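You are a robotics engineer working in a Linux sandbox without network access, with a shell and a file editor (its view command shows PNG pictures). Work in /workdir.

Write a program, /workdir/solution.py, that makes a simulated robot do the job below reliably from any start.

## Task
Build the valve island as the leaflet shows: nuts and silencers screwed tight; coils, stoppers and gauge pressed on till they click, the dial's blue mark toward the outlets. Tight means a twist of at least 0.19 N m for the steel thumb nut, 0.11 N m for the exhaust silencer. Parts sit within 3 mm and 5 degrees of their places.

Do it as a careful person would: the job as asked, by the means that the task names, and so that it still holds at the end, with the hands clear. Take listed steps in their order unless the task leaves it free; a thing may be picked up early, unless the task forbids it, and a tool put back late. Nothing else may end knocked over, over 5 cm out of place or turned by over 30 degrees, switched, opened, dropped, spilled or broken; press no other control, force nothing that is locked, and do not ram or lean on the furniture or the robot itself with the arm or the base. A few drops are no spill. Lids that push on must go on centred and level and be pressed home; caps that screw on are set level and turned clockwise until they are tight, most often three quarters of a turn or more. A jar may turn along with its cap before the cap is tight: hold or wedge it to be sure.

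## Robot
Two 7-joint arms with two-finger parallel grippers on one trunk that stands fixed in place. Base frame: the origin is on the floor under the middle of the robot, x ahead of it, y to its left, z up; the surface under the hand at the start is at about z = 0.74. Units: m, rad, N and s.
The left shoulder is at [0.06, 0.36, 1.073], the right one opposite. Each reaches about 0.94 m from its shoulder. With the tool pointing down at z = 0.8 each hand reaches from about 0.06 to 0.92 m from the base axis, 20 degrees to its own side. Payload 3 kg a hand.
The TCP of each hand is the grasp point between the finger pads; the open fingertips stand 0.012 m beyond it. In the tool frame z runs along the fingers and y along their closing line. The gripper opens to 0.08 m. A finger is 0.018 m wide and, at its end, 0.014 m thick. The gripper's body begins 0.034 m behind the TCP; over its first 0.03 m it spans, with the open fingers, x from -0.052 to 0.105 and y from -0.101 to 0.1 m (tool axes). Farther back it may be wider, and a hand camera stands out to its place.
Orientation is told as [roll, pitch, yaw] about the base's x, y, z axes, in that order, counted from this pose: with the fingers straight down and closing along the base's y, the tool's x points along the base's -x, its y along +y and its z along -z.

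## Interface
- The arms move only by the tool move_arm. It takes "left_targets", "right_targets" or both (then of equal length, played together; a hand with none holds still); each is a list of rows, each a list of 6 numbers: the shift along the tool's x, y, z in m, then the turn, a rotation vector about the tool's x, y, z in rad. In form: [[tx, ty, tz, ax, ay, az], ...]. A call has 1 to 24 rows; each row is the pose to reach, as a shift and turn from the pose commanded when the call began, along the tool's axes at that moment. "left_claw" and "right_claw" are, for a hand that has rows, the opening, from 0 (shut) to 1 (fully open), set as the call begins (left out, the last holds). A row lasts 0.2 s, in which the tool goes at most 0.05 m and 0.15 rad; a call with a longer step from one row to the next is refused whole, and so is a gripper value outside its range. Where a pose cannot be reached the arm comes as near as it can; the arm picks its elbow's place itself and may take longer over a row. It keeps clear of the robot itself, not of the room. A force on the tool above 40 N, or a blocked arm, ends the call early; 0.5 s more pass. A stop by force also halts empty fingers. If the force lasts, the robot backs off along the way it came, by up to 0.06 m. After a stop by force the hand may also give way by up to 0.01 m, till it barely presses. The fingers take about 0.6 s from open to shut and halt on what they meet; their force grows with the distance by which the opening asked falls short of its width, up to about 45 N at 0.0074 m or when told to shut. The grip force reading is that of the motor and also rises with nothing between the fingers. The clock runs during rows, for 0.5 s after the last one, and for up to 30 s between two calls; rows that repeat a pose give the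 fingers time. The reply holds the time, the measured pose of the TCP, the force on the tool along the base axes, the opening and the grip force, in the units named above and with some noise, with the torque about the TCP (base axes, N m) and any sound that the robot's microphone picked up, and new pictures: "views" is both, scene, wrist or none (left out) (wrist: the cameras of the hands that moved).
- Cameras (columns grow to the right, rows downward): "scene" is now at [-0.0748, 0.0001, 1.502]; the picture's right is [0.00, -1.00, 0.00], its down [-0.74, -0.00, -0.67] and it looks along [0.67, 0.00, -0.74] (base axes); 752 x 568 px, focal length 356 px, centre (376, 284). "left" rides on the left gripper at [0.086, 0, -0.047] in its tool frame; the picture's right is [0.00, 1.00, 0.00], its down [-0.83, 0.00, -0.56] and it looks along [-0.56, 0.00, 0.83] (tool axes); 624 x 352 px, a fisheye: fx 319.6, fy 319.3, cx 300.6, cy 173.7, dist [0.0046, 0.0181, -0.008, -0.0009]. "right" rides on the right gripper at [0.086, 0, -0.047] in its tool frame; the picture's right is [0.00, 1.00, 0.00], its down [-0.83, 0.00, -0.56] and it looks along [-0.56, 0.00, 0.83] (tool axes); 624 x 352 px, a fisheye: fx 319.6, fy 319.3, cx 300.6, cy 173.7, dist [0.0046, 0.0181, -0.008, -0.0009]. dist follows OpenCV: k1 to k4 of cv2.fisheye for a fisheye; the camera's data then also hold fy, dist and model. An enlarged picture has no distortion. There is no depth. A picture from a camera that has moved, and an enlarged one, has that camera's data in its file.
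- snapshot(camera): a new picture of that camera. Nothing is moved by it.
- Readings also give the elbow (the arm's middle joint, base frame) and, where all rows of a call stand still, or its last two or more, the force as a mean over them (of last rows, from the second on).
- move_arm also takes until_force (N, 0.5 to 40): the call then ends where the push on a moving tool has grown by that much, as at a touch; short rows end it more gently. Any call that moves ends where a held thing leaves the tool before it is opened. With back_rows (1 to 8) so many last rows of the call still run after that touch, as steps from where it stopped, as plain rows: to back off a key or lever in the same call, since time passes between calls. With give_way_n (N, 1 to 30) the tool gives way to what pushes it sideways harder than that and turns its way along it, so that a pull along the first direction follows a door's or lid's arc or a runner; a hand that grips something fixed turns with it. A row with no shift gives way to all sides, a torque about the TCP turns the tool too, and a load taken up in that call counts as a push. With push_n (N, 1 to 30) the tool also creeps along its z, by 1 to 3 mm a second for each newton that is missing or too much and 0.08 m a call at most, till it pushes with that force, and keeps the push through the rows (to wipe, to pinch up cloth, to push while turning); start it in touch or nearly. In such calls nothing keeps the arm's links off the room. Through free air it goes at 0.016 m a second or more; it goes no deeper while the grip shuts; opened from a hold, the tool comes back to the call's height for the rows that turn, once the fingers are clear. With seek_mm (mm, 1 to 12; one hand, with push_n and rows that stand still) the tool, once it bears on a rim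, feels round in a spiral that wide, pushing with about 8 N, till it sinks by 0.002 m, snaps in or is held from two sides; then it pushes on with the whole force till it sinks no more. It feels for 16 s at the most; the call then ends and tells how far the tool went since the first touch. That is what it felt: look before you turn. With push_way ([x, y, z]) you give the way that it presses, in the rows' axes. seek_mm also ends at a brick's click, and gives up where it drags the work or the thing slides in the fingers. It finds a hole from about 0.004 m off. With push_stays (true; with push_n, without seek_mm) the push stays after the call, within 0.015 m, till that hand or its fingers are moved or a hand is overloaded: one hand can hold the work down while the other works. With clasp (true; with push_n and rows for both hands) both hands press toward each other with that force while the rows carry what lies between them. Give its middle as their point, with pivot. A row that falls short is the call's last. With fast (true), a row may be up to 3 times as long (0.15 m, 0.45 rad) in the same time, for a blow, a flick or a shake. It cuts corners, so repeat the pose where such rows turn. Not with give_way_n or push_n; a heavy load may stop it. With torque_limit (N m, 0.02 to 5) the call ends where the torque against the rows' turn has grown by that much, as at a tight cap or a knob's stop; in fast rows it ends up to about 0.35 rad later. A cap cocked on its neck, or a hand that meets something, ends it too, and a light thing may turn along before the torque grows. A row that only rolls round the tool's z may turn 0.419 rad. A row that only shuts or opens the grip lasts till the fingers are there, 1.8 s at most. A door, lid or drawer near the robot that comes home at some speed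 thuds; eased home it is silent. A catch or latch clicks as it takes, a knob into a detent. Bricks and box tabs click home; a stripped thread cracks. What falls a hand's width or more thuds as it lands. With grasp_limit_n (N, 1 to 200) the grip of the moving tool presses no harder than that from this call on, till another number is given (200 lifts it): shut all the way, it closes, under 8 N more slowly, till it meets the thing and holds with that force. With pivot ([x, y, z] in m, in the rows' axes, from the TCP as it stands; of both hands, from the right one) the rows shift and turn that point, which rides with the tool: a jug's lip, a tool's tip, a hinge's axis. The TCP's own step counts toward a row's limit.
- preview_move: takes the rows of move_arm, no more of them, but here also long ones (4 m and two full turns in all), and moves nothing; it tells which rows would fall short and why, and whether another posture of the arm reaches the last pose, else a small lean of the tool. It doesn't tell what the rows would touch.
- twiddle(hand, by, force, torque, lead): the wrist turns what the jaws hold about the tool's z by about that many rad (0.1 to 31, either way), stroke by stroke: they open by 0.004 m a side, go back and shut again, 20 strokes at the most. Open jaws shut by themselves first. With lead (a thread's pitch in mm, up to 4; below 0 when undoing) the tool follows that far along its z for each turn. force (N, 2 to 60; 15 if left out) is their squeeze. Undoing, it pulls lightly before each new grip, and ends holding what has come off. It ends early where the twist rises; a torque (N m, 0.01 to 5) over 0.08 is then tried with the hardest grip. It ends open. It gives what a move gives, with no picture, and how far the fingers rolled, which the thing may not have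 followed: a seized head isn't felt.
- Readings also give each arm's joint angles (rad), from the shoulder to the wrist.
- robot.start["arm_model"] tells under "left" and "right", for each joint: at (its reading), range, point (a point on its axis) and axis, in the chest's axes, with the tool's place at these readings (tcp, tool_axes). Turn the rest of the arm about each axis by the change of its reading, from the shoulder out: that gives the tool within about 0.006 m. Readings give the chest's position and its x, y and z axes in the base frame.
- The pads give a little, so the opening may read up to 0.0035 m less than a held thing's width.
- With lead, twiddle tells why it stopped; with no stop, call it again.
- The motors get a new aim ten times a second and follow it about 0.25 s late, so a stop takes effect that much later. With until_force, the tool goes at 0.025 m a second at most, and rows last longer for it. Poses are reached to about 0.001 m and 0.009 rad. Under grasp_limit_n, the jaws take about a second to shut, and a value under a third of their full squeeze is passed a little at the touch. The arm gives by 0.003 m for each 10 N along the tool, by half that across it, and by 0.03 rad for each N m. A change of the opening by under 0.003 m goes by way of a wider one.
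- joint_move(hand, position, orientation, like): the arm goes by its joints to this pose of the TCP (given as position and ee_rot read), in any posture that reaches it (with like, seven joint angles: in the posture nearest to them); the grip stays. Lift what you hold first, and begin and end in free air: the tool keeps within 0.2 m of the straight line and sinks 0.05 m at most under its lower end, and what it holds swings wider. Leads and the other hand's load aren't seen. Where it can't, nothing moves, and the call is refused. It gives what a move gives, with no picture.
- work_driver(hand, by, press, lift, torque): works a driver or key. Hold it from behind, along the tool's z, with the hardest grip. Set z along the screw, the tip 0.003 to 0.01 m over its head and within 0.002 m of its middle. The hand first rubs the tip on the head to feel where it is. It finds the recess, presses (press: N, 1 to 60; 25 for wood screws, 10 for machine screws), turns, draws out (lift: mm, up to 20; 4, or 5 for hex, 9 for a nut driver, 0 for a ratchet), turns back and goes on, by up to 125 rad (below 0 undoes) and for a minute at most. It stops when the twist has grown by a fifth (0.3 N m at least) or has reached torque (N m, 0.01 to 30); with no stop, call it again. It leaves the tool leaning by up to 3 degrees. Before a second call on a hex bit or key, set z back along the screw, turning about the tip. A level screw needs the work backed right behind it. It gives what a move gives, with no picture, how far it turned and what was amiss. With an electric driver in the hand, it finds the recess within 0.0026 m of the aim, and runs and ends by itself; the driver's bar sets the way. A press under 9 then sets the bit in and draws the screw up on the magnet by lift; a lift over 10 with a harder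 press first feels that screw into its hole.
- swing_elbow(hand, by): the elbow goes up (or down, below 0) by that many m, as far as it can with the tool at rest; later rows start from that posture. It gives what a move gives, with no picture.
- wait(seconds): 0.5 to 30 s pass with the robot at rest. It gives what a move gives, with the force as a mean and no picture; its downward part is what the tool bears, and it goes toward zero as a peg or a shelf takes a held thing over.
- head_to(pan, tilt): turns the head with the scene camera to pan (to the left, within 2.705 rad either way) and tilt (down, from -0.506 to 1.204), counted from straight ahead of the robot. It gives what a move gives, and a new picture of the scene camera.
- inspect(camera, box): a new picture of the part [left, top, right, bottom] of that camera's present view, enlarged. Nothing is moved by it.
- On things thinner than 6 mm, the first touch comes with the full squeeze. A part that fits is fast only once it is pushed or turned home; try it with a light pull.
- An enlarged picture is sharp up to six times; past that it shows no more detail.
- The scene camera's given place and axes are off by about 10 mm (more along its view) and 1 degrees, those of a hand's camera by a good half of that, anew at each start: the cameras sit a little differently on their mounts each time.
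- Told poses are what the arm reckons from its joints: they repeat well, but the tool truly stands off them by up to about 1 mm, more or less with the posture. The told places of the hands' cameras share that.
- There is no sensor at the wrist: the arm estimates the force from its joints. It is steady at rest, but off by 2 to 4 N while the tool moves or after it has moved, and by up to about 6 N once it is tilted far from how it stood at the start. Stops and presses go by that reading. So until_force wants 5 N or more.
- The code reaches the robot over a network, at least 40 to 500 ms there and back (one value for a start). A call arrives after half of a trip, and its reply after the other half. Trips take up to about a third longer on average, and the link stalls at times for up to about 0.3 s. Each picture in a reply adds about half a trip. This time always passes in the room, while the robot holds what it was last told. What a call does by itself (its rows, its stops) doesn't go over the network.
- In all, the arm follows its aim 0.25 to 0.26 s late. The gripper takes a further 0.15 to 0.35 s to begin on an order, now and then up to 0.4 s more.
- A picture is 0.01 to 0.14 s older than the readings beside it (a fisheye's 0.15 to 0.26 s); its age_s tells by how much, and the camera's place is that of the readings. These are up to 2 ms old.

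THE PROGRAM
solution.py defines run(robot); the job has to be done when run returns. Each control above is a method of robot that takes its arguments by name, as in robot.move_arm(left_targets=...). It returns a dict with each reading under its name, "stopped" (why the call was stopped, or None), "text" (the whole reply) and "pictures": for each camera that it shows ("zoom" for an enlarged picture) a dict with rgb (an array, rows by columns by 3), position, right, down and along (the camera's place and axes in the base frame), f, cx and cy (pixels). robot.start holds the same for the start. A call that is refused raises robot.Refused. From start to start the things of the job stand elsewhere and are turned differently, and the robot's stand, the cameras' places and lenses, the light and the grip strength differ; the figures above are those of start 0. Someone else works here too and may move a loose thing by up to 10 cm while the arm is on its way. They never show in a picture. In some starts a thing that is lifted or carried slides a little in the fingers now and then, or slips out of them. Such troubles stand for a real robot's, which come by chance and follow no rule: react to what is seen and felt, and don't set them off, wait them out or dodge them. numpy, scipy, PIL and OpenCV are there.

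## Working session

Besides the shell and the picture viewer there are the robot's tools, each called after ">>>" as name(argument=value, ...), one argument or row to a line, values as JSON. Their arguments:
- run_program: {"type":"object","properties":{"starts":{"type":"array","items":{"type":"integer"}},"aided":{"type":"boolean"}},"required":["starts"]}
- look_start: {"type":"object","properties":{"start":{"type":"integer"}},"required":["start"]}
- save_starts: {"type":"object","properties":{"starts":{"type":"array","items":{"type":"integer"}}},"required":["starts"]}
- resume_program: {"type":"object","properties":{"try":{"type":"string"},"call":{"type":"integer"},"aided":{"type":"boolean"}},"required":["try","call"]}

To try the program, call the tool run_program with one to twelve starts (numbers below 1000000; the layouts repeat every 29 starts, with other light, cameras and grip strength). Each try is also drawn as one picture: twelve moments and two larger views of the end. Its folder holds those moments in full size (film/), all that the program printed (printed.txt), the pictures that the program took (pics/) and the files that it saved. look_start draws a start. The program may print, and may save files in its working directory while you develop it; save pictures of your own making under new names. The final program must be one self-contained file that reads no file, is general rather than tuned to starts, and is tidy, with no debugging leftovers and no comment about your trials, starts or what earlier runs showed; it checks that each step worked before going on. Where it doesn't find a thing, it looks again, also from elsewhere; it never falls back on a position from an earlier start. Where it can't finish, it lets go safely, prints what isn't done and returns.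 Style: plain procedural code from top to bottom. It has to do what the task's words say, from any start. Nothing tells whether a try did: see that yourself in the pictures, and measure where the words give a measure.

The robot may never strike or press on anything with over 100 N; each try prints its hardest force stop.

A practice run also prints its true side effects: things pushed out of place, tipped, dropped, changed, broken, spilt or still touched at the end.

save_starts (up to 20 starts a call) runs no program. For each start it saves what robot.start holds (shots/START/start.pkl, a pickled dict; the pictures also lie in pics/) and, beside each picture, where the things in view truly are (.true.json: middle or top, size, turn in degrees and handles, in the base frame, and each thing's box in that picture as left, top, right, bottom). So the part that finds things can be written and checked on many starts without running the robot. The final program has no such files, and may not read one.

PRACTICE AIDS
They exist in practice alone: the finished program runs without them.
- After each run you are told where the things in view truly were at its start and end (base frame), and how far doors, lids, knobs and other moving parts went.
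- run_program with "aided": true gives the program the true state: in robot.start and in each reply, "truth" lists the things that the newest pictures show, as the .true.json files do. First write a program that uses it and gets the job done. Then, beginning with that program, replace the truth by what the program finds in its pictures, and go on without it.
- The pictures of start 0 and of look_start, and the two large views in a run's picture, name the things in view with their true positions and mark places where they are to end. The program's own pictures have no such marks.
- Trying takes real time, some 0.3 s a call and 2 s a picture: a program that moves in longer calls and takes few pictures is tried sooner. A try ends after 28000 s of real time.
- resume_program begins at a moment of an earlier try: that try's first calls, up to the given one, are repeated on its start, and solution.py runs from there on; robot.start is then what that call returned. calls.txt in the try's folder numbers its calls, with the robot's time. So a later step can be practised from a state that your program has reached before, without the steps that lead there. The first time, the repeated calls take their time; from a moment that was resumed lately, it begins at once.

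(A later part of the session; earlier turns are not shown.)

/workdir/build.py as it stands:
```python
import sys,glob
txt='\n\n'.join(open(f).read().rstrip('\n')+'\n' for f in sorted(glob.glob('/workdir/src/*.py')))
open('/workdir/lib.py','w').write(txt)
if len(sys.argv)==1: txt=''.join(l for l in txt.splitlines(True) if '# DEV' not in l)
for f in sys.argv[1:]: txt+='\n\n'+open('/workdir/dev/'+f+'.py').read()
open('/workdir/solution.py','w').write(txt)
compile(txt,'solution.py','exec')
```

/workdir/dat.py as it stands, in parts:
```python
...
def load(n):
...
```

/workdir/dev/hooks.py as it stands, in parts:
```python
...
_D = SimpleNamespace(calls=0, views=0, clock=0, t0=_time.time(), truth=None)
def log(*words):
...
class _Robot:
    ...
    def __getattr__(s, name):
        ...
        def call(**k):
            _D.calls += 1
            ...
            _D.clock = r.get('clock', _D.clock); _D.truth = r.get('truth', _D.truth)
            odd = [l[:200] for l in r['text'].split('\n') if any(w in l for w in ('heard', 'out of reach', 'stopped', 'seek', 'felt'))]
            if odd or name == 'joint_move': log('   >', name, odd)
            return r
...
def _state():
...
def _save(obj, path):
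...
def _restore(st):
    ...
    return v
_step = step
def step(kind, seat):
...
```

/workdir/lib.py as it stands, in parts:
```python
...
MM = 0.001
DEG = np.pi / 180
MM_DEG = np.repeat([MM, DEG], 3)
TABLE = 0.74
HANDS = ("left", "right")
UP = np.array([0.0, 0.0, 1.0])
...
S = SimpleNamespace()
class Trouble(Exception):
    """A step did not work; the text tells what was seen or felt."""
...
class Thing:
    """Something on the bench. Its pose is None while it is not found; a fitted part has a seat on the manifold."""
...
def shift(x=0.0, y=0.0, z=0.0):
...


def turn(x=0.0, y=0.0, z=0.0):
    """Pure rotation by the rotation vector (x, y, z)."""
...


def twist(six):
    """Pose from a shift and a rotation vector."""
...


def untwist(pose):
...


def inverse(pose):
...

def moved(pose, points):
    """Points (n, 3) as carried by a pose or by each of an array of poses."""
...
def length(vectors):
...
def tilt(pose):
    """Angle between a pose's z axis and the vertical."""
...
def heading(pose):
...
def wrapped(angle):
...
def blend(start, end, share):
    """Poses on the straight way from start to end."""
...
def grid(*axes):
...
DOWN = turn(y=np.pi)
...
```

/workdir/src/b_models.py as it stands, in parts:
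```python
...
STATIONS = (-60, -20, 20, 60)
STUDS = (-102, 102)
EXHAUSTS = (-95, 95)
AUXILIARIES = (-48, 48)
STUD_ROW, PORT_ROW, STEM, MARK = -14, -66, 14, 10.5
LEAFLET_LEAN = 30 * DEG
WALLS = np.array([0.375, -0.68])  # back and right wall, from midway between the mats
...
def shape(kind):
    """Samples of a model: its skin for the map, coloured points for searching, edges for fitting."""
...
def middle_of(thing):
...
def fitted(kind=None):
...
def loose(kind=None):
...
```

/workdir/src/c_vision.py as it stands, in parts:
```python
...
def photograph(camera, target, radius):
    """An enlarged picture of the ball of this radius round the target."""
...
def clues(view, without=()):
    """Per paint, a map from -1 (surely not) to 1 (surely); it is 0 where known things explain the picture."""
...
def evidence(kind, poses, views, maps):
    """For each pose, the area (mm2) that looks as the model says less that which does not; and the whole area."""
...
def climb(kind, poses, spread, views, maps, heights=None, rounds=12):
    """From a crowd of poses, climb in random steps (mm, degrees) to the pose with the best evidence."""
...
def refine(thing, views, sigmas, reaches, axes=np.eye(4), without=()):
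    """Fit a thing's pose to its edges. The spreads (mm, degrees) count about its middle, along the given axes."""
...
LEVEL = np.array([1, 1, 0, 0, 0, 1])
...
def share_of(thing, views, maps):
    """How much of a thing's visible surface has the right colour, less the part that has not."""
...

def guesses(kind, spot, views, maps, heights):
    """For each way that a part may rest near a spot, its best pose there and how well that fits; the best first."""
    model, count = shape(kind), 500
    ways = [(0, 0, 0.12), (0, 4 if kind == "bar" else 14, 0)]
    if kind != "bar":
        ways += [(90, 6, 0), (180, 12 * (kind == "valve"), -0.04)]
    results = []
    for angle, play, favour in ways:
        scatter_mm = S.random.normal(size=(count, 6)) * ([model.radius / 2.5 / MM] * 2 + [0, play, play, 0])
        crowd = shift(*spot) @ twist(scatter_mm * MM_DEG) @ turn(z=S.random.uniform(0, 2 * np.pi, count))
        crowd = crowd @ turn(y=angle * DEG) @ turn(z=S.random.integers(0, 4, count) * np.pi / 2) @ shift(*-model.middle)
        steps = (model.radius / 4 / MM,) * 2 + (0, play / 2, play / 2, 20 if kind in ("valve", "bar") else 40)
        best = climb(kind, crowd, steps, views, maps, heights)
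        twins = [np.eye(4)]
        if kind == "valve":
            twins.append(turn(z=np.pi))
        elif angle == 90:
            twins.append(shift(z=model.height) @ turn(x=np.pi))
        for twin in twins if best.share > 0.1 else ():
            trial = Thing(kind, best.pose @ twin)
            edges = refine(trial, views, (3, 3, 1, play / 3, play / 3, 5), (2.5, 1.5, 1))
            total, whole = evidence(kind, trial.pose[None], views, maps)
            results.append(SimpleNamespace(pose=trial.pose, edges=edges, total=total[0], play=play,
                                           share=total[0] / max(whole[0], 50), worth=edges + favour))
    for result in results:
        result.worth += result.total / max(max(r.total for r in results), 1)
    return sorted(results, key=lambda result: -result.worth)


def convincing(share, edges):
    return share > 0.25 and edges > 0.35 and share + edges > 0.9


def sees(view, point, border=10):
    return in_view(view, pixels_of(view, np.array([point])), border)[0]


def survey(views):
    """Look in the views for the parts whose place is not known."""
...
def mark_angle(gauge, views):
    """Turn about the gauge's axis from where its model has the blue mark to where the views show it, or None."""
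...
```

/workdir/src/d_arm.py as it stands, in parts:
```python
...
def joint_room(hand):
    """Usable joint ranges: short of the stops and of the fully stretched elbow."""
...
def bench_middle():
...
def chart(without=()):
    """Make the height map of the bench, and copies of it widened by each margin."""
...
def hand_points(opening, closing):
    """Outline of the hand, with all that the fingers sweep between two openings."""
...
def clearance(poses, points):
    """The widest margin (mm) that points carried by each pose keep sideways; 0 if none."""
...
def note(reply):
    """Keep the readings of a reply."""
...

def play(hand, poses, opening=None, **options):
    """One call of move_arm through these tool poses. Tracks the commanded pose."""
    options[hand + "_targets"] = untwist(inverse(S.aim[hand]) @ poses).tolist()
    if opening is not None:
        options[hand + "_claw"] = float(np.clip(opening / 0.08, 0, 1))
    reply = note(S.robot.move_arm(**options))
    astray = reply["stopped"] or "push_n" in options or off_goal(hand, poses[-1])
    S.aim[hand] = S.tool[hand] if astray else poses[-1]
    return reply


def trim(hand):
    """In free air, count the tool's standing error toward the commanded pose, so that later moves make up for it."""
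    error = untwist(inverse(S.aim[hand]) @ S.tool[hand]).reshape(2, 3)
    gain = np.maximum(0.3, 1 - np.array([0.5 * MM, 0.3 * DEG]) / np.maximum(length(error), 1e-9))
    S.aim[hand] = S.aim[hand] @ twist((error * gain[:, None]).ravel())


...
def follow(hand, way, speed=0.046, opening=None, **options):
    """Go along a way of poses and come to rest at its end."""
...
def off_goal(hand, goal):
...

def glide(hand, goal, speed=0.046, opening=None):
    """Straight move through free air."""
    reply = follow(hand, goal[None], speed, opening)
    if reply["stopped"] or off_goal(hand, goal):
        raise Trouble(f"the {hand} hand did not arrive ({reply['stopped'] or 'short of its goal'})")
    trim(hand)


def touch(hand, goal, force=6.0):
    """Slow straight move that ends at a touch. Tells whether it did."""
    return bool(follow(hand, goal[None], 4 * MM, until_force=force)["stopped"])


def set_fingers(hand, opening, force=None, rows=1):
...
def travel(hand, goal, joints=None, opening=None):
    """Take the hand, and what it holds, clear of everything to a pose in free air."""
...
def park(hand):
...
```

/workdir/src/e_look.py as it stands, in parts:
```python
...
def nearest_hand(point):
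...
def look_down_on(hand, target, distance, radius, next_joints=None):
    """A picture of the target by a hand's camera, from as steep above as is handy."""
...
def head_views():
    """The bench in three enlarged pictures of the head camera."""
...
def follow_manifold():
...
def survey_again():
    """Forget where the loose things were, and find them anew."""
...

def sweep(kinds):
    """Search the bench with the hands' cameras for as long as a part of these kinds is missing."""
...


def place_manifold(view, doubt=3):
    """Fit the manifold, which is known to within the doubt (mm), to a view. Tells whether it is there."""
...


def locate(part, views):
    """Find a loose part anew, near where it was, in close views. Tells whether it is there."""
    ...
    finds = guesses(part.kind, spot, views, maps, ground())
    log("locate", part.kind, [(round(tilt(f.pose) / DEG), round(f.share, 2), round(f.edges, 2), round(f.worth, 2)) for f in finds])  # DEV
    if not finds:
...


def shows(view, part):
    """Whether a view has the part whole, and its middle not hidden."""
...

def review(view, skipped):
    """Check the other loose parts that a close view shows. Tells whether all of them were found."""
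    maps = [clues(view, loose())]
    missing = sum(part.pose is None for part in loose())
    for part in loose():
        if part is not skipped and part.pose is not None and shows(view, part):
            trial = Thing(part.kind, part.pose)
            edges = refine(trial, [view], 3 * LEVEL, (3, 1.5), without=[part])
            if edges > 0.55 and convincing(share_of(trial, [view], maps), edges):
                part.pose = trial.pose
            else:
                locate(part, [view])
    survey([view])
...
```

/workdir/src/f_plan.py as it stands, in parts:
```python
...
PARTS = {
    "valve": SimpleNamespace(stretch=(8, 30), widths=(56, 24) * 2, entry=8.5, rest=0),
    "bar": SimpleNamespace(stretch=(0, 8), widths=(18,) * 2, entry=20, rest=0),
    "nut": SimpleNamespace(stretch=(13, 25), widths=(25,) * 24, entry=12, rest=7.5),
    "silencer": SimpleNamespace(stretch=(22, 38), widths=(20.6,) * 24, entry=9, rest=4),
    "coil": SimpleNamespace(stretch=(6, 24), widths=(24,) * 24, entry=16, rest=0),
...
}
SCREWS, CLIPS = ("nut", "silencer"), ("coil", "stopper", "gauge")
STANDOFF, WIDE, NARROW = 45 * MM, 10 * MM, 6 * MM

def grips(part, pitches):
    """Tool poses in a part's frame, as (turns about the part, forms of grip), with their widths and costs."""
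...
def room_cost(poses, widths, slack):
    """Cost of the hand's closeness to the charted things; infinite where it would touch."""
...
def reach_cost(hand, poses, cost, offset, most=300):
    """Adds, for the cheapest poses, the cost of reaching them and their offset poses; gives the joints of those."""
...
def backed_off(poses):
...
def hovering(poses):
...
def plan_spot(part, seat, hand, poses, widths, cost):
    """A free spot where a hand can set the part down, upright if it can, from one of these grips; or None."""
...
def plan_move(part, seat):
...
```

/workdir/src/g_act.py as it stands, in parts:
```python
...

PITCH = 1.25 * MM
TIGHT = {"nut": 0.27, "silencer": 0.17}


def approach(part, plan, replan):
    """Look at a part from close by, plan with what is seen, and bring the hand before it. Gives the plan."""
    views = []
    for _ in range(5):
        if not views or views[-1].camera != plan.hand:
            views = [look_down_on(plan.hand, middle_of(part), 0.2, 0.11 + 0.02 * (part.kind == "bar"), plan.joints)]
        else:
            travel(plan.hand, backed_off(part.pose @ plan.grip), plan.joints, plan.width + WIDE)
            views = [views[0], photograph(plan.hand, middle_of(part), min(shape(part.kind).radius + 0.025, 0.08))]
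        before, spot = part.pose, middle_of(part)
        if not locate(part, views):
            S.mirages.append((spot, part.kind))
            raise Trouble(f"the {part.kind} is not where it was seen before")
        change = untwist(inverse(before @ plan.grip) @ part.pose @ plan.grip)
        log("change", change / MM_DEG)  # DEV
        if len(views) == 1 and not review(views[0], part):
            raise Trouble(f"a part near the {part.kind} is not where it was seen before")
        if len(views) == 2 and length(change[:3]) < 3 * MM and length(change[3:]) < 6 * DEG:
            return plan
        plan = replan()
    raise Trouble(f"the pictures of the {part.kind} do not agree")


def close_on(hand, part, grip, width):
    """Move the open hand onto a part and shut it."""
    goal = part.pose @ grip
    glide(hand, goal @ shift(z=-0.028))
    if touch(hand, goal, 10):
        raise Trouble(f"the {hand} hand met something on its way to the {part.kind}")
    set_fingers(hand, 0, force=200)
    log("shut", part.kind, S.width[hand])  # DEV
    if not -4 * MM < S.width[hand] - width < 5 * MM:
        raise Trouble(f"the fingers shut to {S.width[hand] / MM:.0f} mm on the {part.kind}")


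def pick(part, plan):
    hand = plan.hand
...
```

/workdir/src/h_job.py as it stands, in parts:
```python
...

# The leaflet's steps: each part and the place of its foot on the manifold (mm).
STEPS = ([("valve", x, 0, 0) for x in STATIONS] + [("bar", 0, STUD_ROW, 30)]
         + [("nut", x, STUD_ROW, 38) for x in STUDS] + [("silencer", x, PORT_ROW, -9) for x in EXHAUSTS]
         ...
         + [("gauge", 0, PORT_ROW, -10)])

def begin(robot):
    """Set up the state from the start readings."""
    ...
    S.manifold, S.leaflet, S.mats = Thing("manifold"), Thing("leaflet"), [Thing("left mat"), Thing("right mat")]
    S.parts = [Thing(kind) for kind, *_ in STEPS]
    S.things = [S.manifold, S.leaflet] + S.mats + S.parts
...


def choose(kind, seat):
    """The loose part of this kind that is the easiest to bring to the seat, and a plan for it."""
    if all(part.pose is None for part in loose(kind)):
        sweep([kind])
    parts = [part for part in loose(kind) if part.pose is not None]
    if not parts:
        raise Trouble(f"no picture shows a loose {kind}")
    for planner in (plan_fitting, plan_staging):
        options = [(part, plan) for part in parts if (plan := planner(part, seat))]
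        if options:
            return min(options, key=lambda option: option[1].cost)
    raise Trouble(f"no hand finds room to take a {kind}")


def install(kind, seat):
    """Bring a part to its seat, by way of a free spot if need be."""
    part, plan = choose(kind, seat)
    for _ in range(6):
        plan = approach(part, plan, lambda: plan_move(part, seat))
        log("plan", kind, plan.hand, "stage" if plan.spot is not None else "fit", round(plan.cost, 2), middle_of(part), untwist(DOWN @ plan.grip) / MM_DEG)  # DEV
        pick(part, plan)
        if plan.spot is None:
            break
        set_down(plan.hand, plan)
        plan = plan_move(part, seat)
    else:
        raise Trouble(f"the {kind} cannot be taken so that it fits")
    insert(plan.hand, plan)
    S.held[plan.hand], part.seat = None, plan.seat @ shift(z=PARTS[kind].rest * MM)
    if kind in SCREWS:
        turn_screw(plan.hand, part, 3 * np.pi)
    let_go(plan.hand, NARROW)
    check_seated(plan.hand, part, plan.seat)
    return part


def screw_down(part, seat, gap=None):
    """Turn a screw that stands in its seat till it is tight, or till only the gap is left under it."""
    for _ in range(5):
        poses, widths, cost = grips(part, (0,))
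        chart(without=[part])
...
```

```bash
cd /workdir; python3 - <<'E'
def sub(p,a,b):
    s=open(p).read(); assert s.count(a)==1,(p,a,s.count(a)); open(p,'w').write(s.replace(a,b))
def between(p,a,b,new):
    s=open(p).read(); i=s.index(a); j=s.index(b,i) if b else len(s); open(p,'w').write(s[:i]+new+s[j:])

sub('src/b_models.py','''LEAFLET_LEAN = 30''','''
# The leaflet's steps: each part and its seat, which is the pose of its foot on the manifold.
SEATS = [(kind, shift(x * MM, y * MM, z * MM)) for kind, xs, y, z in (
    ("valve", STATIONS, 0, 0), ("bar", (0,), STUD_ROW, 30), ("nut", STUDS, STUD_ROW, 38),
    ("silencer", EXHAUSTS, PORT_ROW, -9), ("coil", STATIONS, STEM, 30), ("stopper", AUXILIARIES, PORT_ROW, -10),
    ("gauge", (0,), PORT_ROW, -10)) for x in xs]
SCREWS, CLIPS = ("nut", "silencer"), ("coil", "stopper", "gauge")

LEAFLET_LEAN = 30''')
open('src/b_models.py','a').write('''

def occupant(seat):
    return next((part for part in fitted() if length((part.seat - seat)[:2, 3]) < MM), None)
''')
sub('src/f_plan.py','''SCREWS, CLIPS = ("nut", "silencer"), ("coil", "stopper", "gauge")\n''','')

# seat hypotheses
between('src/c_vision.py','def guesses(','def convincing','''def guesses(kind, spot, views, maps, heights):
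    """For each way that a part may rest near a spot, its best pose there and how well that fits; the best first."""
    model, count = shape(kind), 500
    ways = [(0, 0, 0.12), (0, 4 if kind == "bar" else 14, 0)]
    if kind != "bar":
        ways += [(90, 6, 0), (180, 12 * (kind == "valve"), -0.04)]
    starts = []
    for angle, play, favour in ways:
        scatter_mm = S.random.normal(size=(count, 6)) * ([model.radius / 2.5 / MM] * 2 + [0, play, play, 0])
        crowd = shift(*spot) @ twist(scatter_mm * MM_DEG) @ turn(z=S.random.uniform(0, 2 * np.pi, count))
        crowd = crowd @ turn(y=angle * DEG) @ turn(z=S.random.integers(0, 4, count) * np.pi / 2) @ shift(*-model.middle)
        steps = (model.radius / 4 / MM,) * 2 + (0, play / 2, play / 2, 20 if kind in ("valve", "bar") else 40)
        best = climb(kind, crowd, steps, views, maps, heights)
        if best.share > 0.1:
            starts.append((best.pose, play, favour))
            if kind == "valve":
                starts.append((best.pose @ turn(z=np.pi), play, favour))
            elif angle == 90:
                starts.append((best.pose @ shift(z=model.height) @ turn(x=np.pi), play, favour))
    for name, seat in SEATS:
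        pose = S.manifold.pose @ seat
        if name == kind and not occupant(seat) and length((pose[:3, 3] - spot)[:2]) < model.radius:
            crowd = shift(z=np.linspace(0, 12, 25) * MM) @ pose
            starts.append((crowd[np.argmax(evidence(kind, crowd, views, maps)[0])], 0, 0.15))
    results = []
    for pose, play, favour in starts:
        trial = Thing(kind, pose)
        edges = refine(trial, views, (3, 3, 1, play / 3, play / 3, 5), (2.5, 1.5, 1))
        total, whole = evidence(kind, trial.pose[None], views, maps)
        results.append(SimpleNamespace(pose=trial.pose, edges=edges, total=total[0], play=play,
                                       share=total[0] / max(whole[0], 50), worth=edges + favour))
    for result in results:
        result.worth += result.total / max(max(r.total for r in results), 1)
    return sorted(results, key=lambda result: -result.worth)


''')

between('src/d_arm.py','def play(','def trim','''def play(hand, poses, opening=None, **options):
    """One call of move_arm through these tool poses. Tracks the commanded pose, which a stop leaves on the way."""
    way = np.concatenate([S.aim[hand][None], poses])
    options[hand + "_targets"] = untwist(inverse(way[0]) @ poses).tolist()
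    if opening is not None:
        options[hand + "_claw"] = float(np.clip(opening / 0.08, 0, 1))
    reply = note(S.robot.move_arm(**options))
    aim = poses[-1]
    if reply["stopped"]:
        passed = blend(way[:-1], way[1:], np.linspace(0, 1, 41)).reshape(-1, 4, 4)
        aim = passed[np.argmin(length(untwist(inverse(passed) @ S.tool[hand]) / MM_DEG))]
    S.aim[hand] = S.tool[hand] if "push_n" in options or off_goal(hand, aim) else aim
    return reply


''')
between('src/d_arm.py','def glide(','def touch','''def glide(hand, goal, speed=0.046, opening=None):
    """Straight move through free air."""
    for _ in range(2):
        stop = follow(hand, goal[None], speed, opening)["stopped"]
        if stop:
            raise Trouble(f"the {hand} hand was stopped on its way ({stop})")
        if not off_goal(hand, goal):
            return trim(hand)
        log("off goal", untwist(inverse(goal) @ S.tool[hand]) / MM_DEG)  # DEV
    raise Trouble(f"the {hand} hand did not arrive")


''')

between('src/e_look.py','def review(',None,'''def review(view, skipped):
    """Check the other loose parts that a close view shows, and look there for those that are missing."""
    maps = [clues(view, loose())]
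    for part in loose():
        if part is not skipped and part.pose is not None and shows(view, part):
            trial = Thing(part.kind, part.pose)
            edges = refine(trial, [view], 3 * LEVEL, (3, 1.5), without=[part])
            share = share_of(trial, [view], maps)
            if edges > 0.55 and convincing(share, edges) or not locate(part, [view]) and share > 0:
                part.pose = trial.pose
    survey([view])
''')
between('src/e_look.py','def sweep(','def place_manifold','''def sweep(kinds, most_missing=0):
    """Search the bench with the hands' cameras for as long as too many parts of these kinds are missing."""
    for x, y in zip(*grid([0.12, -0.14], [0.42, 0.14, -0.14, -0.42])):
        if sum(part.pose is None and part.kind in kinds for part in loose()) > most_missing:
            target = np.r_[bench_middle() + [x, y], TABLE]
            survey([look_down_on(nearest_hand(target), target, 0.36, 0.2)])


''')

between('src/g_act.py','PITCH =',None,'''PITCH = 1.25 * MM
TIGHT = {"nut": 0.25, "silencer": 0.17}


def approach(part, plan, replan):
    """Look at a part from close by, plan with what is seen, and bring the hand before it. Gives the plan."""
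    views = []
    for _ in range(5):
        if not views or views[-1].camera != plan.hand:
            views = [look_down_on(plan.hand, middle_of(part), 0.2, 0.11 + 0.02 * (part.kind == "bar"), plan.joints)]
        else:
            travel(plan.hand, backed_off(part.pose @ plan.grip), plan.joints, plan.width + WIDE)
            views = [views[0], photograph(plan.hand, middle_of(part), min(shape(part.kind).radius + 0.025, 0.08))]
        before, spot = part.pose, middle_of(part)
        if not locate(part, views):
            S.mirages.append((spot, part.kind))
            raise Trouble(f"the {part.kind} is not where it was seen before")
        change = untwist(inverse(before @ plan.grip) @ part.pose @ plan.grip)
        log("change", change / MM_DEG)  # DEV
        if len(views) == 1:
            review(views[0], part)
        elif length(change[:3]) < 3 * MM and length(change[3:]) < 6 * DEG:
            return plan
        plan = replan()
    raise Trouble(f"the pictures of the {part.kind} do not agree")


def close_on(hand, part, grip, width):
    """Move the open hand onto a part and shut it."""
    goal = part.pose @ grip
    glide(hand, goal @ shift(z=-0.028))
    if touch(hand, goal, 10):
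        raise Trouble(f"the {hand} hand met something on its way to the {part.kind}")
    set_fingers(hand, 0, force=200)
    log("shut", part.kind, S.width[hand])  # DEV
    if not -4 * MM < S.width[hand] - width < 5 * MM:
        raise Trouble(f"the fingers shut to {S.width[hand] / MM:.0f} mm on the {part.kind}")


def grasp(part, plan):
    """Take hold of a part; the pads centre and square it."""
    hand = plan.hand
    close_on(hand, part, plan.grip, plan.width)
    slip = untwist(inverse(S.tool[hand]) @ part.pose @ plan.grip) * [1, 0, 1, 0, 1, 0]
    S.held[hand] = SimpleNamespace(part=part, pose=twist(slip) @ inverse(plan.grip), width=S.width[hand])


def lift(hand):
    """Raise the held part till it would clear anything that stands on the table."""
    part = S.held[hand].part
    lowest = moved(part.pose, shape(part.kind).hull)[:, 2].min()
    glide(hand, shift(z=max(TABLE + 0.06 - lowest, 0.03)) @ S.aim[hand], speed=0.015)


def check_hold(hand, view):
    """See how the part sits in the fingers. Tells whether the view shows that."""
    held, tool = S.held[hand], S.tool[hand]
    part = held.part
    if S.width[hand] < held.width - 4 * MM:
        raise Trouble(f"the {part.kind} has left the fingers")
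    maps = [clues(view, [part])]
    found = refine(part, [view], (0.7, 0.4, 0.4, 0.1, 0.4, 0.1), (1.5, 1), axes=tool)
    crowd = tool @ twist(S.random.normal(size=(3000, 6)) * [4, 0, 5, 0, 12, 0] * MM_DEG) @ held.pose
    guess = climb(part.kind, crowd, np.zeros(6), [view], maps, rounds=1).pose
    for start in (part.pose, guess):
        slid = Thing(part.kind, start)
        better = refine(slid, [view], (3, 0.3, 3, 0.1, 8, 0.1), (3, 2, 1), axes=tool, without=[part])
        log("  slid?", round(found, 2), round(better, 2), untwist(inverse(tool) @ slid.pose @ inverse(held.pose)) / MM_DEG)  # DEV
        if better > found + 0.12:
            part.pose, found = slid.pose, better
    if part.kind == "gauge":
        part.pose = part.pose @ turn(z=mark_angle(part, [view]) or 0)
    log("hold", round(found, 2), round(share_of(part, [view], maps), 2), untwist(inverse(tool) @ part.pose @ inverse(held.pose)) / MM_DEG)  # DEV
    held.pose = inverse(tool) @ part.pose
    return found > 0.3 or share_of(part, [view], maps) > 0.3


def carry_over(hand, target, joints):
    """Bring the held part over a target pose, and take a picture of both."""
    travel(hand, hovering(target @ inverse(S.held[hand].pose)), joints)
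    return photograph(hand, target[:3, 3] + 0.035 * UP, 0.085)


def check_room(hand, target):
    """Make sure that the hand, as it now holds the part, has room where it is to put it."""
    held = S.held[hand]
    chart(without=[held.part])
    if not clearance((target @ inverse(held.pose))[None], hand_points(S.width[hand] + NARROW / 2, S.width[hand]))[0]:
        raise Trouble(f"as the {held.part.kind} sits in the fingers, the hand has no room to put it down")


def let_go(hand, slack):
    """Open the fingers a little and draw the hand back."""
    S.held[hand] = None
    set_fingers(hand, S.width[hand] + slack + MM, rows=3)
    glide(hand, backed_off(S.aim[hand]), speed=0.02)


def set_down(hand, plan):
    """Stand or lay the held part on the planned spot."""
    held = S.held[hand]
    check_hold(hand, carry_over(hand, plan.spot, plan.end_joints))
    check_room(hand, plan.spot)
    goal = plan.spot @ inverse(held.pose)
    glide(hand, shift(z=10 * MM) @ goal, speed=0.02)
    if not touch(hand, shift(z=-10 * MM) @ goal, 5):
        raise Trouble(f"the {held.part.kind} met no ground where it was to be set down")
    let_go(hand, WIDE)


def off_seat(part, seat):
    """How far a part is from its seat: sideways, upward, in tilt and in the turn that matters for it."""
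    off = inverse(S.manifold.pose @ seat) @ part.pose
    spin = {"valve": heading(off), "gauge": heading(off), "bar": wrapped(2 * heading(off)) / 2}.get(part.kind, 0)
    return SimpleNamespace(aside=length(off[:2, 3]), height=off[2, 3], tilt=tilt(off), spin=abs(spin))


def in_seat(part, seat, play):
    """Whether a part stands straight in its seat, no more than this play above where it comes to rest."""
    off = off_seat(part, seat)
    return off.aside < 2 * MM and off.height < PARTS[part.kind].rest * MM + play and max(off.tilt, off.spin) < 4 * DEG


def line_up(hand, plan):
    """Bring the held part just over its seat."""
    held = S.held[hand]
    lift(hand)
    view = carry_over(hand, S.manifold.pose @ plan.seat, plan.end_joints)
    if not place_manifold(view):
        raise Trouble("the manifold is not where it was seen before")
    if not check_hold(hand, view):
        raise Trouble(f"the picture does not show how the {held.part.kind} sits in the fingers")
    check_room(hand, S.manifold.pose @ plan.seat)
    if held.part.kind in SCREWS and tilt(held.pose @ DOWN) > 4 * DEG:
        raise Trouble(f"the {held.part.kind} sits askew in the fingers")
    for over, speed in ((14, 0.02), (4, 0.005)):
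        height = (PARTS[held.part.kind].entry + over) * MM
        glide(hand, S.manifold.pose @ plan.seat @ shift(z=height) @ inverse(held.pose), speed)


def push_home(hand, seat):
    """Press the held part down into the seat under it, a clip till it clicks. Tells whether it went home."""
    part = S.held[hand].part
    rest = PARTS[part.kind].rest * MM
    S.heard.clear()

    def gap():
        log("  at", untwist(inverse(S.manifold.pose @ seat) @ part.pose) / MM_DEG, S.heard)  # DEV
        return off_seat(part, seat).height - rest

    touch(hand, shift(z=-gap() - 5 * MM) @ S.aim[hand], 6)
    if gap() > MM:
        touch(hand, shift(z=-gap() - 6 * MM) @ S.aim[hand], 10)
    if gap() > 1.5 * MM:
        play(hand, np.tile(S.aim[hand], (2, 1, 1)), push_n=12, push_way=(-S.aim[hand][2, :3]).tolist(), seek_mm=4)
    if gap() < 3 * MM and part.kind in CLIPS:
        touch(hand, shift(z=-8 * MM) @ S.aim[hand], 8 if S.heard else 15)
    return gap() < (3.2 if part.kind in SCREWS else 1.5) * MM


def check_seated(hand, part, seat):
    """Look at a part that was let go in its seat, and count it as fitted if it is there. Gives its height."""
    part.seat, part.pose = None, S.manifold.pose @ seat @ shift(z=off_seat(part, seat).height)
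    view = photograph(hand, middle_of(part), 0.08)
    before = S.manifold.pose
    place_manifold(view)
    part.pose = S.manifold.pose @ inverse(before) @ part.pose
    edges = refine(part, [view], (0.7, 0.7, 3, 0.5, 0.5, 1), (3, 2, 1))
    share = share_of(part, [view], [clues(view, [part])])
    if part.kind == "gauge":
        part.pose = part.pose @ turn(z=mark_angle(part, [view]) or 0)
    log("seated", part.kind, round(share, 2), round(edges, 2), untwist(inverse(S.manifold.pose @ seat) @ part.pose) / MM_DEG)  # DEV
    if edges + max(share, 0) / 2 < 0.45 or not in_seat(part, seat, 1.5 * MM):
        raise Trouble(f"the picture does not show the {part.kind} in its seat")
    height = off_seat(part, seat).height
    part.seat = seat @ shift(z=height * (part.kind in SCREWS))
    follow_manifold()
    return height


def roll_range(hand, part, centre):
    """How far the hand, with open fingers, can roll back and on about a screw."""
    chart(without=[part])
    rolls = np.arange(-48, 49) * 0.1
    wrist = S.joints[hand][6] + rolls * wrist_sense(hand)
    low, high = joint_room(hand)
    margin = clearance(shift(z=-MM) @ centre @ turn(z=rolls), hand_points(S.width[hand] + NARROW + MM, S.width[hand]))
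    blocked = rolls[(margin < 2) | (wrist < low[6] + 0.2) | (wrist > high[6] - 0.2) | (abs(rolls) > 4.75)]
    return blocked[blocked < 0].max() + 0.1, blocked[blocked > 0].min() - 0.1


def wrist_sense(hand):
    """1 if the last joint counts as the tool rolls about its z, else -1."""
    return np.sign(S.arm_model[hand].axis[6] @ S.arm_model[hand].tool_axes[2])


def roll(hand, centre, start, end, step, **options):
    """Roll the tool about its axis. Gives the angle that it has reached and whether the twist stopped it."""
    end = np.clip(end, start - 19 * step, start + 19 * step)
    angles = np.linspace(start, end, int(abs(end - start) / step) + 2)
    waiting, wrist = [start] * (2 if "opening" in options else 0), S.joints[hand][6]
    stop = play(hand, centre @ turn(z=np.r_[waiting, angles]), **options)["stopped"] or ""
    if stop and "torque" not in stop:
        raise Trouble(f"the {hand} hand was stopped in a turn ({stop})")
    roughly = start + (S.joints[hand][6] - wrist) * wrist_sense(hand)
    return roughly + heading(inverse(centre @ turn(z=roughly)) @ S.aim[hand]), bool(stop)


def turn_screw(hand, part, angle, torque=None):
    """Turn a gripped screw clockwise in strokes, by the angle or till it is tight. Tells whether it is tight."""
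    centre, width, now = S.aim[hand], S.width[hand], 0.0
    first, last = roll_range(hand, part, centre)
    log("rolls", first, last)  # DEV
    if last - first < 0.5:
        raise Trouble(f"the hand has no room to turn the {part.kind}")
    seated, proofs = False, 0
    set_fingers(hand, 0, force=15)
    while angle > 0 and proofs < 2:
        if last - now < 0.35:
            now, _ = roll(hand, centre, now, first, 0.41, opening=width + NARROW + MM)
            set_fingers(hand, 0, force=200 if seated else 15)
        end = min(last, now + (0.6 if seated else angle))
        sunk = shift(z=0 if seated else PITCH * (end - now) / (2 * np.pi))
        reached, stopped = roll(hand, centre @ sunk, now, end, 0.04 if seated else 0.41,
                                torque_limit=torque if seated else 0.1)
        log("stroke", round(now, 2), round(reached, 2), stopped, seated, round(S.tool[hand][2, 3] / MM, 1), round(S.width[hand] / MM, 1))  # DEV
        centre = centre @ sunk
        angle, now = angle - max(reached - now, 0.2), reached
        if stopped and torque is None:
            break
        if stopped:
            proofs, seated = proofs + seated, True
            set_fingers(hand, width + NARROW + MM, rows=3)
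            set_fingers(hand, 0, force=200)
    return proofs == 2
''')

between('src/h_job.py',"# The leaflet's steps","def begin","")
sub('src/h_job.py','[Thing(kind) for kind, *_ in STEPS]','[Thing(kind) for kind, _ in SEATS]')
between('src/h_job.py','def choose(',None,'''def choose(kind, seat):
    """The loose part of this kind that is in the seat's way, or else the easiest to bring there; and a plan for it."""
    if all(part.pose is None for part in loose(kind)):
        survey(head_views())
        sweep([kind], len(loose(kind)) - 1)
    parts = [part for part in loose(kind) if part.pose is not None]
    if not parts:
        raise Trouble(f"no picture shows a loose {kind}")
    parts = [part for part in parts if off_seat(part, seat).aside < 0.04] or parts
    for planner in (plan_fitting, plan_staging):
        options = [(part, plan) for part in parts if (plan := planner(part, seat))]
        if options:
            return min(options, key=lambda option: option[1].cost)
    raise Trouble(f"no hand finds room to take a {kind}")


def install(kind, seat):
    """Bring a part to its seat, by way of a free spot if need be."""
    part, plan = choose(kind, seat)
    for _ in range(5):
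        plan = approach(part, plan, lambda: plan_move(part, seat))
        log("plan", kind, plan.hand, "stage" if plan.spot is not None else "fit", round(plan.cost, 2), middle_of(part), untwist(DOWN @ plan.grip) / MM_DEG)  # DEV
        grasp(part, plan)
        if plan.spot is None:
            break
        lift(plan.hand)
        set_down(plan.hand, plan)
        plan = plan_move(part, seat)
    else:
        raise Trouble(f"the {kind} cannot be taken so that it fits")
    for attempt in range(3):
        if attempt or not in_seat(part, seat, 4 * MM):
            line_up(plan.hand, plan)
        if push_home(plan.hand, seat):
            break
    else:
        raise Trouble(f"the {kind} does not go into its seat")
    S.held[plan.hand] = None
    if kind in SCREWS:
        turn_screw(plan.hand, part, 3 * np.pi)
        part.pose = shift(z=-1.5 * PITCH) @ part.pose
    let_go(plan.hand, NARROW)
    check_seated(plan.hand, part, seat)
    return part


def screw_down(part, seat, gap):
    """Turn a screw that stands in its seat till only the gap is left under it, or with no gap till it is tight."""
    for _ in range(5):
        poses, widths, cost = grips(part, (0,))
        chart(without=[part])
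        room = room_cost(part.pose @ poses, widths, NARROW)
        cost = cost + room + 4 * np.isinf(room).mean(0) + sum(np.isinf(np.roll(room, k, 0)) for k in range(-4, 5)) / 4
        options = {hand: reach_cost(hand, part.pose @ poses, cost, backed_off) for hand in HANDS}
        totals = {hand: total + 0.1 * length(joints - S.joints[hand]) for hand, (total, joints) in options.items()}
        hand = min(HANDS, key=lambda hand: totals[hand].min())
        best = np.unravel_index(np.argmin(totals[hand]), cost.shape)
        if np.isinf(totals[hand][best]):
            raise Trouble(f"no hand finds room to turn the {part.kind}")
        travel(hand, backed_off(part.pose @ poses[best]), options[hand][1][best], widths[best] + NARROW)
        height = check_seated(hand, part, seat)
        if gap and height < gap + 0.3 * MM:
            return
        close_on(hand, part, poses[best], widths[best])
        if gap:
            tight = turn_screw(hand, part, 2 * np.pi * (height - gap) / PITCH)
        else:
            tight = turn_screw(hand, part, 2 * np.pi * (height / PITCH + 3), TIGHT[part.kind])
        part.pose = S.manifold.pose @ seat @ shift(z=gap)
        let_go(hand, NARROW)
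        if check_seated(hand, part, seat) < (gap + 0.3 * MM if gap else 1.5 * MM) and (tight or gap):
            return
    raise Trouble(f"the {part.kind} does not come tight")


def fit(kind, seat, gap):
    """One step of the job."""
    part = occupant(seat) or install(kind, seat)
    if kind in SCREWS:
        screw_down(part, seat, gap)


def free_hands():
    """Put down what a hand still holds, and draw both hands back."""
    for hand in HANDS:
        held = S.held[hand]
        if held and S.width[hand] > held.width - 4 * MM:
            lift(hand)
            plan = plan_spot(held.part, np.eye(4), hand, inverse(held.pose)[None], np.array([held.width]), np.zeros(1))
            if plan is None:
                raise Trouble(f"there is no spot to put down the {held.part.kind}")
            set_down(hand, plan)
        elif S.tool[hand][2, 3] < TABLE + 0.11:
            let_go(hand, NARROW)
        S.held[hand] = None
    for hand in HANDS:
        park(hand)


def persist(step, *arguments):
    """Do a step; after a trouble free the hands, look at the bench again and try anew. Tells whether it worked."""
    for attempt in range(8):
        try:
            if attempt and step is not free_hands:
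                free_hands()
                if step is not survey_bench:
                    survey_again()
            step(*arguments)
            return True
        except (Trouble, S.robot.Refused) as trouble:
            print(f"Trouble: {trouble}.")
            log("TROUBLE", trouble)  # DEV
    return False


def steps():
    """The leaflet's steps. One nut alone would tip the bar, so the first stops short till the second is tight."""
    nuts = [seat for kind, seat in SEATS if kind == "nut"]
    nut_steps = [("nut", nuts[0], 0.4 * MM), ("nut", nuts[1], 0), ("nut", nuts[0], 0), ("nut", nuts[1], 0)]
    others = [(kind, seat, 0) for kind, seat in SEATS if kind != "nut"]
    return others[:5] + nut_steps + others[5:]


def run(robot):
    begin(robot)
    left = steps()
    if persist(survey_bench):
        while left and persist(fit, *left[0]):
            left.pop(0)
    persist(free_hands)
    print("Not done: " + ", ".join(kind for kind, _, _ in left) if left else "The valve island is built.")
''')
p='dev/hooks.py'
between(p,'_step = step',None,'''_persist = persist
def persist(step, *a):
    if step is fit:
        if _D.left == 0: return False
        _D.left -= 1; S.step = getattr(S, 'step', -1) + 1
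        _save(_state(), f'state_{_D.calls}.pkl'); log('=====', S.step, a[0], a[1][:3, 3] / MM)
    return _persist(step, *a)
_run = run
def run(robot):
    robot = _Robot(robot); _D.left = 99
    try:
        if _os.path.exists('/workdir/dev/resume.txt') and robot.start.get('clock', 0) > 1:
            path, count = open('/workdir/dev/resume.txt').read().split(); _D.left = int(count)
            _restore(_pk.load(open(path, 'rb'))); S.robot = robot; chart(); _D.calls = int(path.split('_')[-1][:-4])
            left = steps()[S.step:]; S.step -= 1
            while left and persist(fit, *left[0]): left.pop(0)
            persist(free_hands)
        else:
            _run(robot)
    except Exception:
        log(_tb.format_exc()); print(_tb.format_exc()[-600:])
    log('END')
''')
sub(p,'''            odd = [l[:200] for l in r['text'].split('\\n') if any(w in l for w in ('heard', 'out of reach', 'stopped', 'seek', 'felt'))]''',
'''            odd = [l[:230].replace("; the commanded pose now lies on the row's line, as far along as the tool got", '') for l in r['text'].split('\\n') if name != 'inspect' and not l.startswith(('clock', 'left_', 'right_', 'chest', 'head pan'))]
            if 'torque_limit' in k or 'until_force' in k or 'push_n' in k:
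                h = 'left' if 'left_targets' in k else 'right'; odd.append((r[h + '_contact_force'], r[h + '_torque'][2], r[h + '_grasp_force']))''')
sub('src/e_look.py','''    log("locate", part.kind, [(round(tilt(f.pose) / DEG), round(f.share, 2), round(f.edges, 2), round(f.worth, 2)) for f in finds])  # DEV''',
'''    log("locate", part.kind, spot, " ".join(f"{tilt(f.pose) / DEG:.0f}:{f.share:.2f}/{f.edges:.2f}/{f.worth:.2f}" for f in finds[:4]))  # DEV''')
E
python3 build.py hooks; python3 - <<'E'
import pickle,numpy as np
s=pickle.load(open('/workdir/shots/0/start.pkl','rb')); m=s['arm_model']['left']; print(np.array(m['axis'][6]),np.array(m['tool_axes'])); print(s['text'][:1500])
E
```

```text
[3.e-04 4.e-04 1.e+00] [[-1.e+00 -2.e-04  3.e-04]
 [-2.e-04  1.e+00 -4.e-04]
 [-3.e-04 -4.e-04 -1.e+00]]
clock: 0.0
left_position: [0.504, 0.3616, 1.0719]
left_ee_rot: [0.0, 0.0, 0.0]
left_contact_force: [0.0, 0.0, 0.0]
left_torque: [0.0, 0.0, 0.0]
left_width: 0.0799
left_grasp_force: 0.1
left_joint angles: [0.012, -0.309, -0.014, 2.403, -0.005, 1.047, 0.0]
left_elbow: [0.042, 0.3612, 1.3989]
right_position: [0.5588, -0.1789, 1.0724]
right_ee_rot: [-0.002, 0.002, 0.0]
right_contact_force: [0.0, 0.0, 0.0]
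right_torque: [0.0, 0.0, 0.0]
right_width: 0.0799
right_grasp_force: 0.0
right_joint angles: [0.246, -0.049, 0.101, 2.124, 0.005, 1.068, 0.346]
right_elbow: [0.1221, -0.3361, 1.3929]
chest position: [0.0, 0.0001, 1.073]
chest axes: [[1.0, 0.0004, 0.0], [-0.0004, 1.0, 0.0], [0.0, 0.0, 1.0]]
head pan, tilt: [0.0, 0.834]
```

```bash
cd /workdir; cat > ed.py <<'E'
def sub(p,a,b,n=1):
    p='/workdir/'+p; s=open(p).read(); assert s.count(a)==n,(p,a,s.count(a)); open(p,'w').write(s.replace(a,b))
def between(p,a,b,new):
    p='/workdir/'+p; s=open(p).read(); i=s.index(a); j=s.index(b,i) if b else len(s); open(p,'w').write(s[:i]+new+s[j:])
E
python3 - <<'E'
from ed import *
g='src/g_act.py'; h='src/h_job.py'
sub(g,'def turn_screw(hand, part, angle, torque=None):','def turn_screw(hand, part, seat, angle, torque=None):')
sub(g,'first, last = roll_range(hand, part, centre)','first, last = roll_range(hand, part, shift(z=-off_seat(part, seat).height) @ centre)')
sub(h,'turn_screw(plan.hand, part, 3 * np.pi)','turn_screw(plan.hand, part, seat, 3 * np.pi)')
sub(h,'turn_screw(hand, part, 2 *','turn_screw(hand, part, seat, 2 *',2)
sub(h,'room = room_cost(part.pose @ poses, widths, NARROW)','room = room_cost(S.manifold.pose @ seat @ poses, widths, NARROW)')
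E
python3 build.py hooks; rm -f dev/resume.txt
```

```text
(no output)
```

>>> run_program(
  starts=[9,6,8],
)

```text
start 9: the program ran to its end; ended at 1224 s after 490 calls; force stops 0; side effects: none; picture: runs/011_start9/film.png
truly, at the start (base frame, m): valve manifold middle [0.56, 0.022, 0.778], turned -172.0 degrees; solenoid valve middle [0.781, 0.435, 0.771], turned 47.0 degrees; solenoid valve middle [0.591, 0.169, 0.763], turned -65.0 degrees; solenoid valve middle [0.83, 0.262, 0.771], turned 118.0 degrees; solenoid valve middle [0.741, 0.056, 0.763], turned -26.0 degrees; clamp bar middle [0.491, 0.361, 0.744], turned 75.0 degrees; valve coil middle [0.807, 0.145, 0.752], turned -18.0 degrees; valve coil middle [0.762, 0.273, 0.76], turned 154.0 degrees; valve coil middle [0.59, 0.246, 0.76], turned 146.0 degrees; valve coil middle [0.77, 0.518, 0.752], turned -103.0 degrees; steel thumb nut middle [0.806, 0.022, 0.752], turned 149.0 degrees; exhaust silencer middle [0.594, -0.173, 0.768], turned 10.0 degrees; blanking stopper middle [0.722, -0.084, 0.753], turned -83.0 degrees; steel thumb nut middle [0.623, -0.122, 0.76], turned 43.0 degrees; exhaust silencer middle [0.912, -0.183, 0.76], turned 161.0 degrees; blanking stopper middle [0.751, -0.192, 0.761], turned -131.0 degrees
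truly, at the end (base frame, m): valve manifold middle [0.559, 0.022, 0.778], turned -172.0 degrees; solenoid valve middle [0.583, -0.007, 0.789], turned -172.0 degrees; solenoid valve middle [0.544, -0.012, 0.789], turned -173.0 degrees; solenoid valve middle [0.504, -0.017, 0.789], turned -172.0 degrees; solenoid valve middle [0.623, -0.002, 0.789], turned -172.0 degrees; clamp bar middle [0.561, 0.004, 0.8], turned 8.0 degrees; valve coil middle [0.807, 0.145, 0.752], turned -18.0 degrees; valve coil middle [0.762, 0.273, 0.76], turned 154.0 degrees; valve coil middle [0.59, 0.246, 0.76], turned 146.0 degrees; valve coil middle [0.77, 0.518, 0.752], turned -103.0 degrees; steel thumb nut middle [0.46, -0.009, 0.816], turned 88.0 degrees; exhaust silencer middle [0.649, 0.069, 0.777], turned 98.0 degrees; blanking stopper middle [0.722, -0.084, 0.753], turned -83.0 degrees; steel thumb nut middle [0.663, 0.018, 0.816], turned -70.0 degrees; exhaust silencer middle [0.452, 0.177, 0.76], turned 58.0 degrees; blanking stopper middle [0.751, -0.192, 0.761], turned -131.0 degrees
solution.py:1435: RuntimeWarning: invalid value encountered in sqrt
  room = room_cost(tools, widths, NARROW) + 6 * (1 + tools[..., 2, 2]) ** 0.5
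Trouble: the nut does not come tight.
Trouble: the right hand did not arrive.
Trouble: the right hand did not arrive.
Trouble: the right hand did not arrive.
Trouble: the right hand did not arrive.
Trouble: the right hand did not arrive.
Trouble: the right hand did not arrive.
Trouble: the right hand did not arrive.
Trouble: the right hand did not arrive.
Trouble: the right hand did not arrive.
Trouble: the right hand did not arrive.
Trouble: the right hand did not arrive.
Trouble: the right hand did not arrive.
Trouble: the right hand did not arrive.
Not done: silencer, coil, coil, coil, coil, stopper, stopper, gauge

start 6: the program ran to its end; ended at 354 s after 108 calls; force stops 0; side effects: none; picture: runs/011_start6/film.png
truly, at the start (base frame, m): valve manifold middle [0.519, -0.097, 0.778], turned -153.0 degrees; solenoid valve middle [0.712, 0.291, 0.771], turned -13.0 degrees; solenoid valve middle [0.703, -0.114, 0.763], turned -85.0 degrees; solenoid valve middle [0.792, 0.085, 0.771], turned 40.0 degrees; solenoid valve middle [0.93, 0.279, 0.763], turned 100.0 degrees; clamp bar middle [0.604, 0.329, 0.751], turned -97.0 degrees; valve coil middle [0.864, 0.226, 0.752], turned 150.0 degrees; valve coil middle [0.785, -0.101, 0.752], turned -179.0 degrees; valve coil middle [0.461, 0.102, 0.752], turned -59.0 degrees; valve coil middle [0.735, -0.035, 0.752], turned 122.0 degrees; steel thumb nut middle [0.542, -0.413, 0.76], turned 112.0 degrees; exhaust silencer middle [0.766, -0.212, 0.76], turned 137.0 degrees; blanking stopper middle [0.708, -0.38, 0.761], turned -87.0 degrees; steel thumb nut middle [0.566, -0.364, 0.76], turned -70.0 degrees; exhaust silencer middle [0.804, -0.011, 0.76], turned 86.0 degrees; blanking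 stopper middle [0.753, -0.281, 0.761], turned 111.0 degrees
truly, at the end (base frame, m): valve manifold middle [0.519, -0.097, 0.778], turned -153.0 degrees; solenoid valve middle [0.587, -0.099, 0.789], turned -154.0 degrees; solenoid valve middle [0.515, -0.135, 0.789], turned -154.0 degrees; solenoid valve middle [0.551, -0.116, 0.789], turned -153.0 degrees; solenoid valve middle [0.93, 0.279, 0.763], turned 100.0 degrees; clamp bar middle [0.604, 0.329, 0.751], turned -97.0 degrees; valve coil middle [0.864, 0.226, 0.752], turned 150.0 degrees; valve coil middle [0.785, -0.101, 0.752], turned -179.0 degrees; valve coil middle [0.461, 0.102, 0.752], turned -59.0 degrees; valve coil middle [0.735, -0.035, 0.752], turned 122.0 degrees; steel thumb nut middle [0.542, -0.413, 0.76], turned 112.0 degrees; exhaust silencer middle [0.766, -0.212, 0.76], turned 137.0 degrees; blanking stopper middle [0.708, -0.38, 0.761], turned -87.0 degrees; steel thumb nut middle [0.566, -0.364, 0.76], turned -70.0 degrees; exhaust silencer middle [0.804, -0.011, 0.76], turned 86.0 degrees; blanking stopper middle [0.753, -0.281, 0.761], turned 111.0 degrees
solution.py:1435: RuntimeWarning: invalid value encountered in sqrt
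  room = room_cost(tools, widths, NARROW) + 6 * (1 + tools[..., 2, 2]) ** 0.5
Trouble: no hand finds room to take a valve.
Trouble: no hand finds room to take a valve.
Trouble: no hand finds room to take a valve.
Trouble: no hand finds room to take a valve.
Trouble: no hand finds room to take a valve.
Trouble: no hand finds room to take a valve.
Trouble: no hand finds room to take a valve.
Trouble: no hand finds room to take a valve.
Not done: valve, bar, nut, nut, nut, nut, silencer, silencer, coil, coil, coil, coil, stopper, stopper, gauge

start 8: the program ran to its end; ended at 1376 s after 652 calls; force stops 0; side effects: none; picture: runs/011_start8/film.png
truly, at the start (base frame, m): valve manifold middle [0.675, -0.121, 0.778], turned -89.0 degrees; solenoid valve middle [0.452, 0.088, 0.763], turned -32.0 degrees; solenoid valve middle [0.768, 0.151, 0.771], turned -29.0 degrees; solenoid valve middle [0.658, 0.351, 0.763], turned 91.0 degrees; solenoid valve middle [0.744, 0.072, 0.771], turned -27.0 degrees; clamp bar middle [0.531, 0.236, 0.752], turned -171.0 degrees; valve coil middle [0.795, -0.016, 0.752], turned 138.0 degrees; valve coil middle [0.522, 0.006, 0.752], turned -172.0 degrees; valve coil middle [0.684, 0.145, 0.76], turned -136.0 degrees; valve coil middle [0.73, 0.228, 0.76], turned 97.0 degrees; steel thumb nut middle [0.725, -0.57, 0.752], turned -157.0 degrees; exhaust silencer middle [0.785, -0.272, 0.768], turned -79.0 degrees; blanking stopper middle [0.684, -0.472, 0.761], turned -113.0 degrees; steel thumb nut middle [0.531, -0.213, 0.752], turned 132.0 degrees; exhaust silencer middle [0.607, -0.355, 0.768], turned -162.0 degrees; blanking stopper middle [0.543, -0.379, 0.761], turned 27.0 degrees
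truly, at the end (base frame, m): valve manifold middle [0.671, -0.118, 0.778], turned -89.0 degrees; solenoid valve middle [0.701, -0.057, 0.789], turned -88.0 degrees; solenoid valve middle [0.703, -0.138, 0.789], turned -88.0 degrees; solenoid valve middle [0.702, -0.098, 0.789], turned -88.0 degrees; solenoid valve middle [0.704, -0.177, 0.789], turned -89.0 degrees; clamp bar middle [0.689, -0.118, 0.8], turned 91.0 degrees; valve coil middle [0.717, -0.137, 0.809], turned 28.0 degrees; valve coil middle [0.715, -0.057, 0.809], turned -151.0 degrees; valve coil middle [0.716, -0.097, 0.809], turned -169.0 degrees; valve coil middle [0.718, -0.177, 0.809], turned -126.0 degrees; steel thumb nut middle [0.69, -0.22, 0.816], turned 115.0 degrees; exhaust silencer middle [0.638, -0.214, 0.777], turned -136.0 degrees; blanking stopper middle [0.637, -0.167, 0.769], turned -83.0 degrees; steel thumb nut middle [0.686, -0.016, 0.817], turned 134.0 degrees; exhaust silencer middle [0.634, -0.024, 0.777], turned 140.0 degrees; blanking stopper middle [0.635, -0.071, 0.769], turned 92.0 degrees
Trouble: the valve is not where it was seen before.
Trouble: the manifold is not where it was seen before.
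solution.py:1435: RuntimeWarning: invalid value encountered in sqrt
  room = room_cost(tools, widths, NARROW) + 6 * (1 + tools[..., 2, 2]) ** 0.5
Trouble: it found no way there; nothing moved.
The valve island is built.
```

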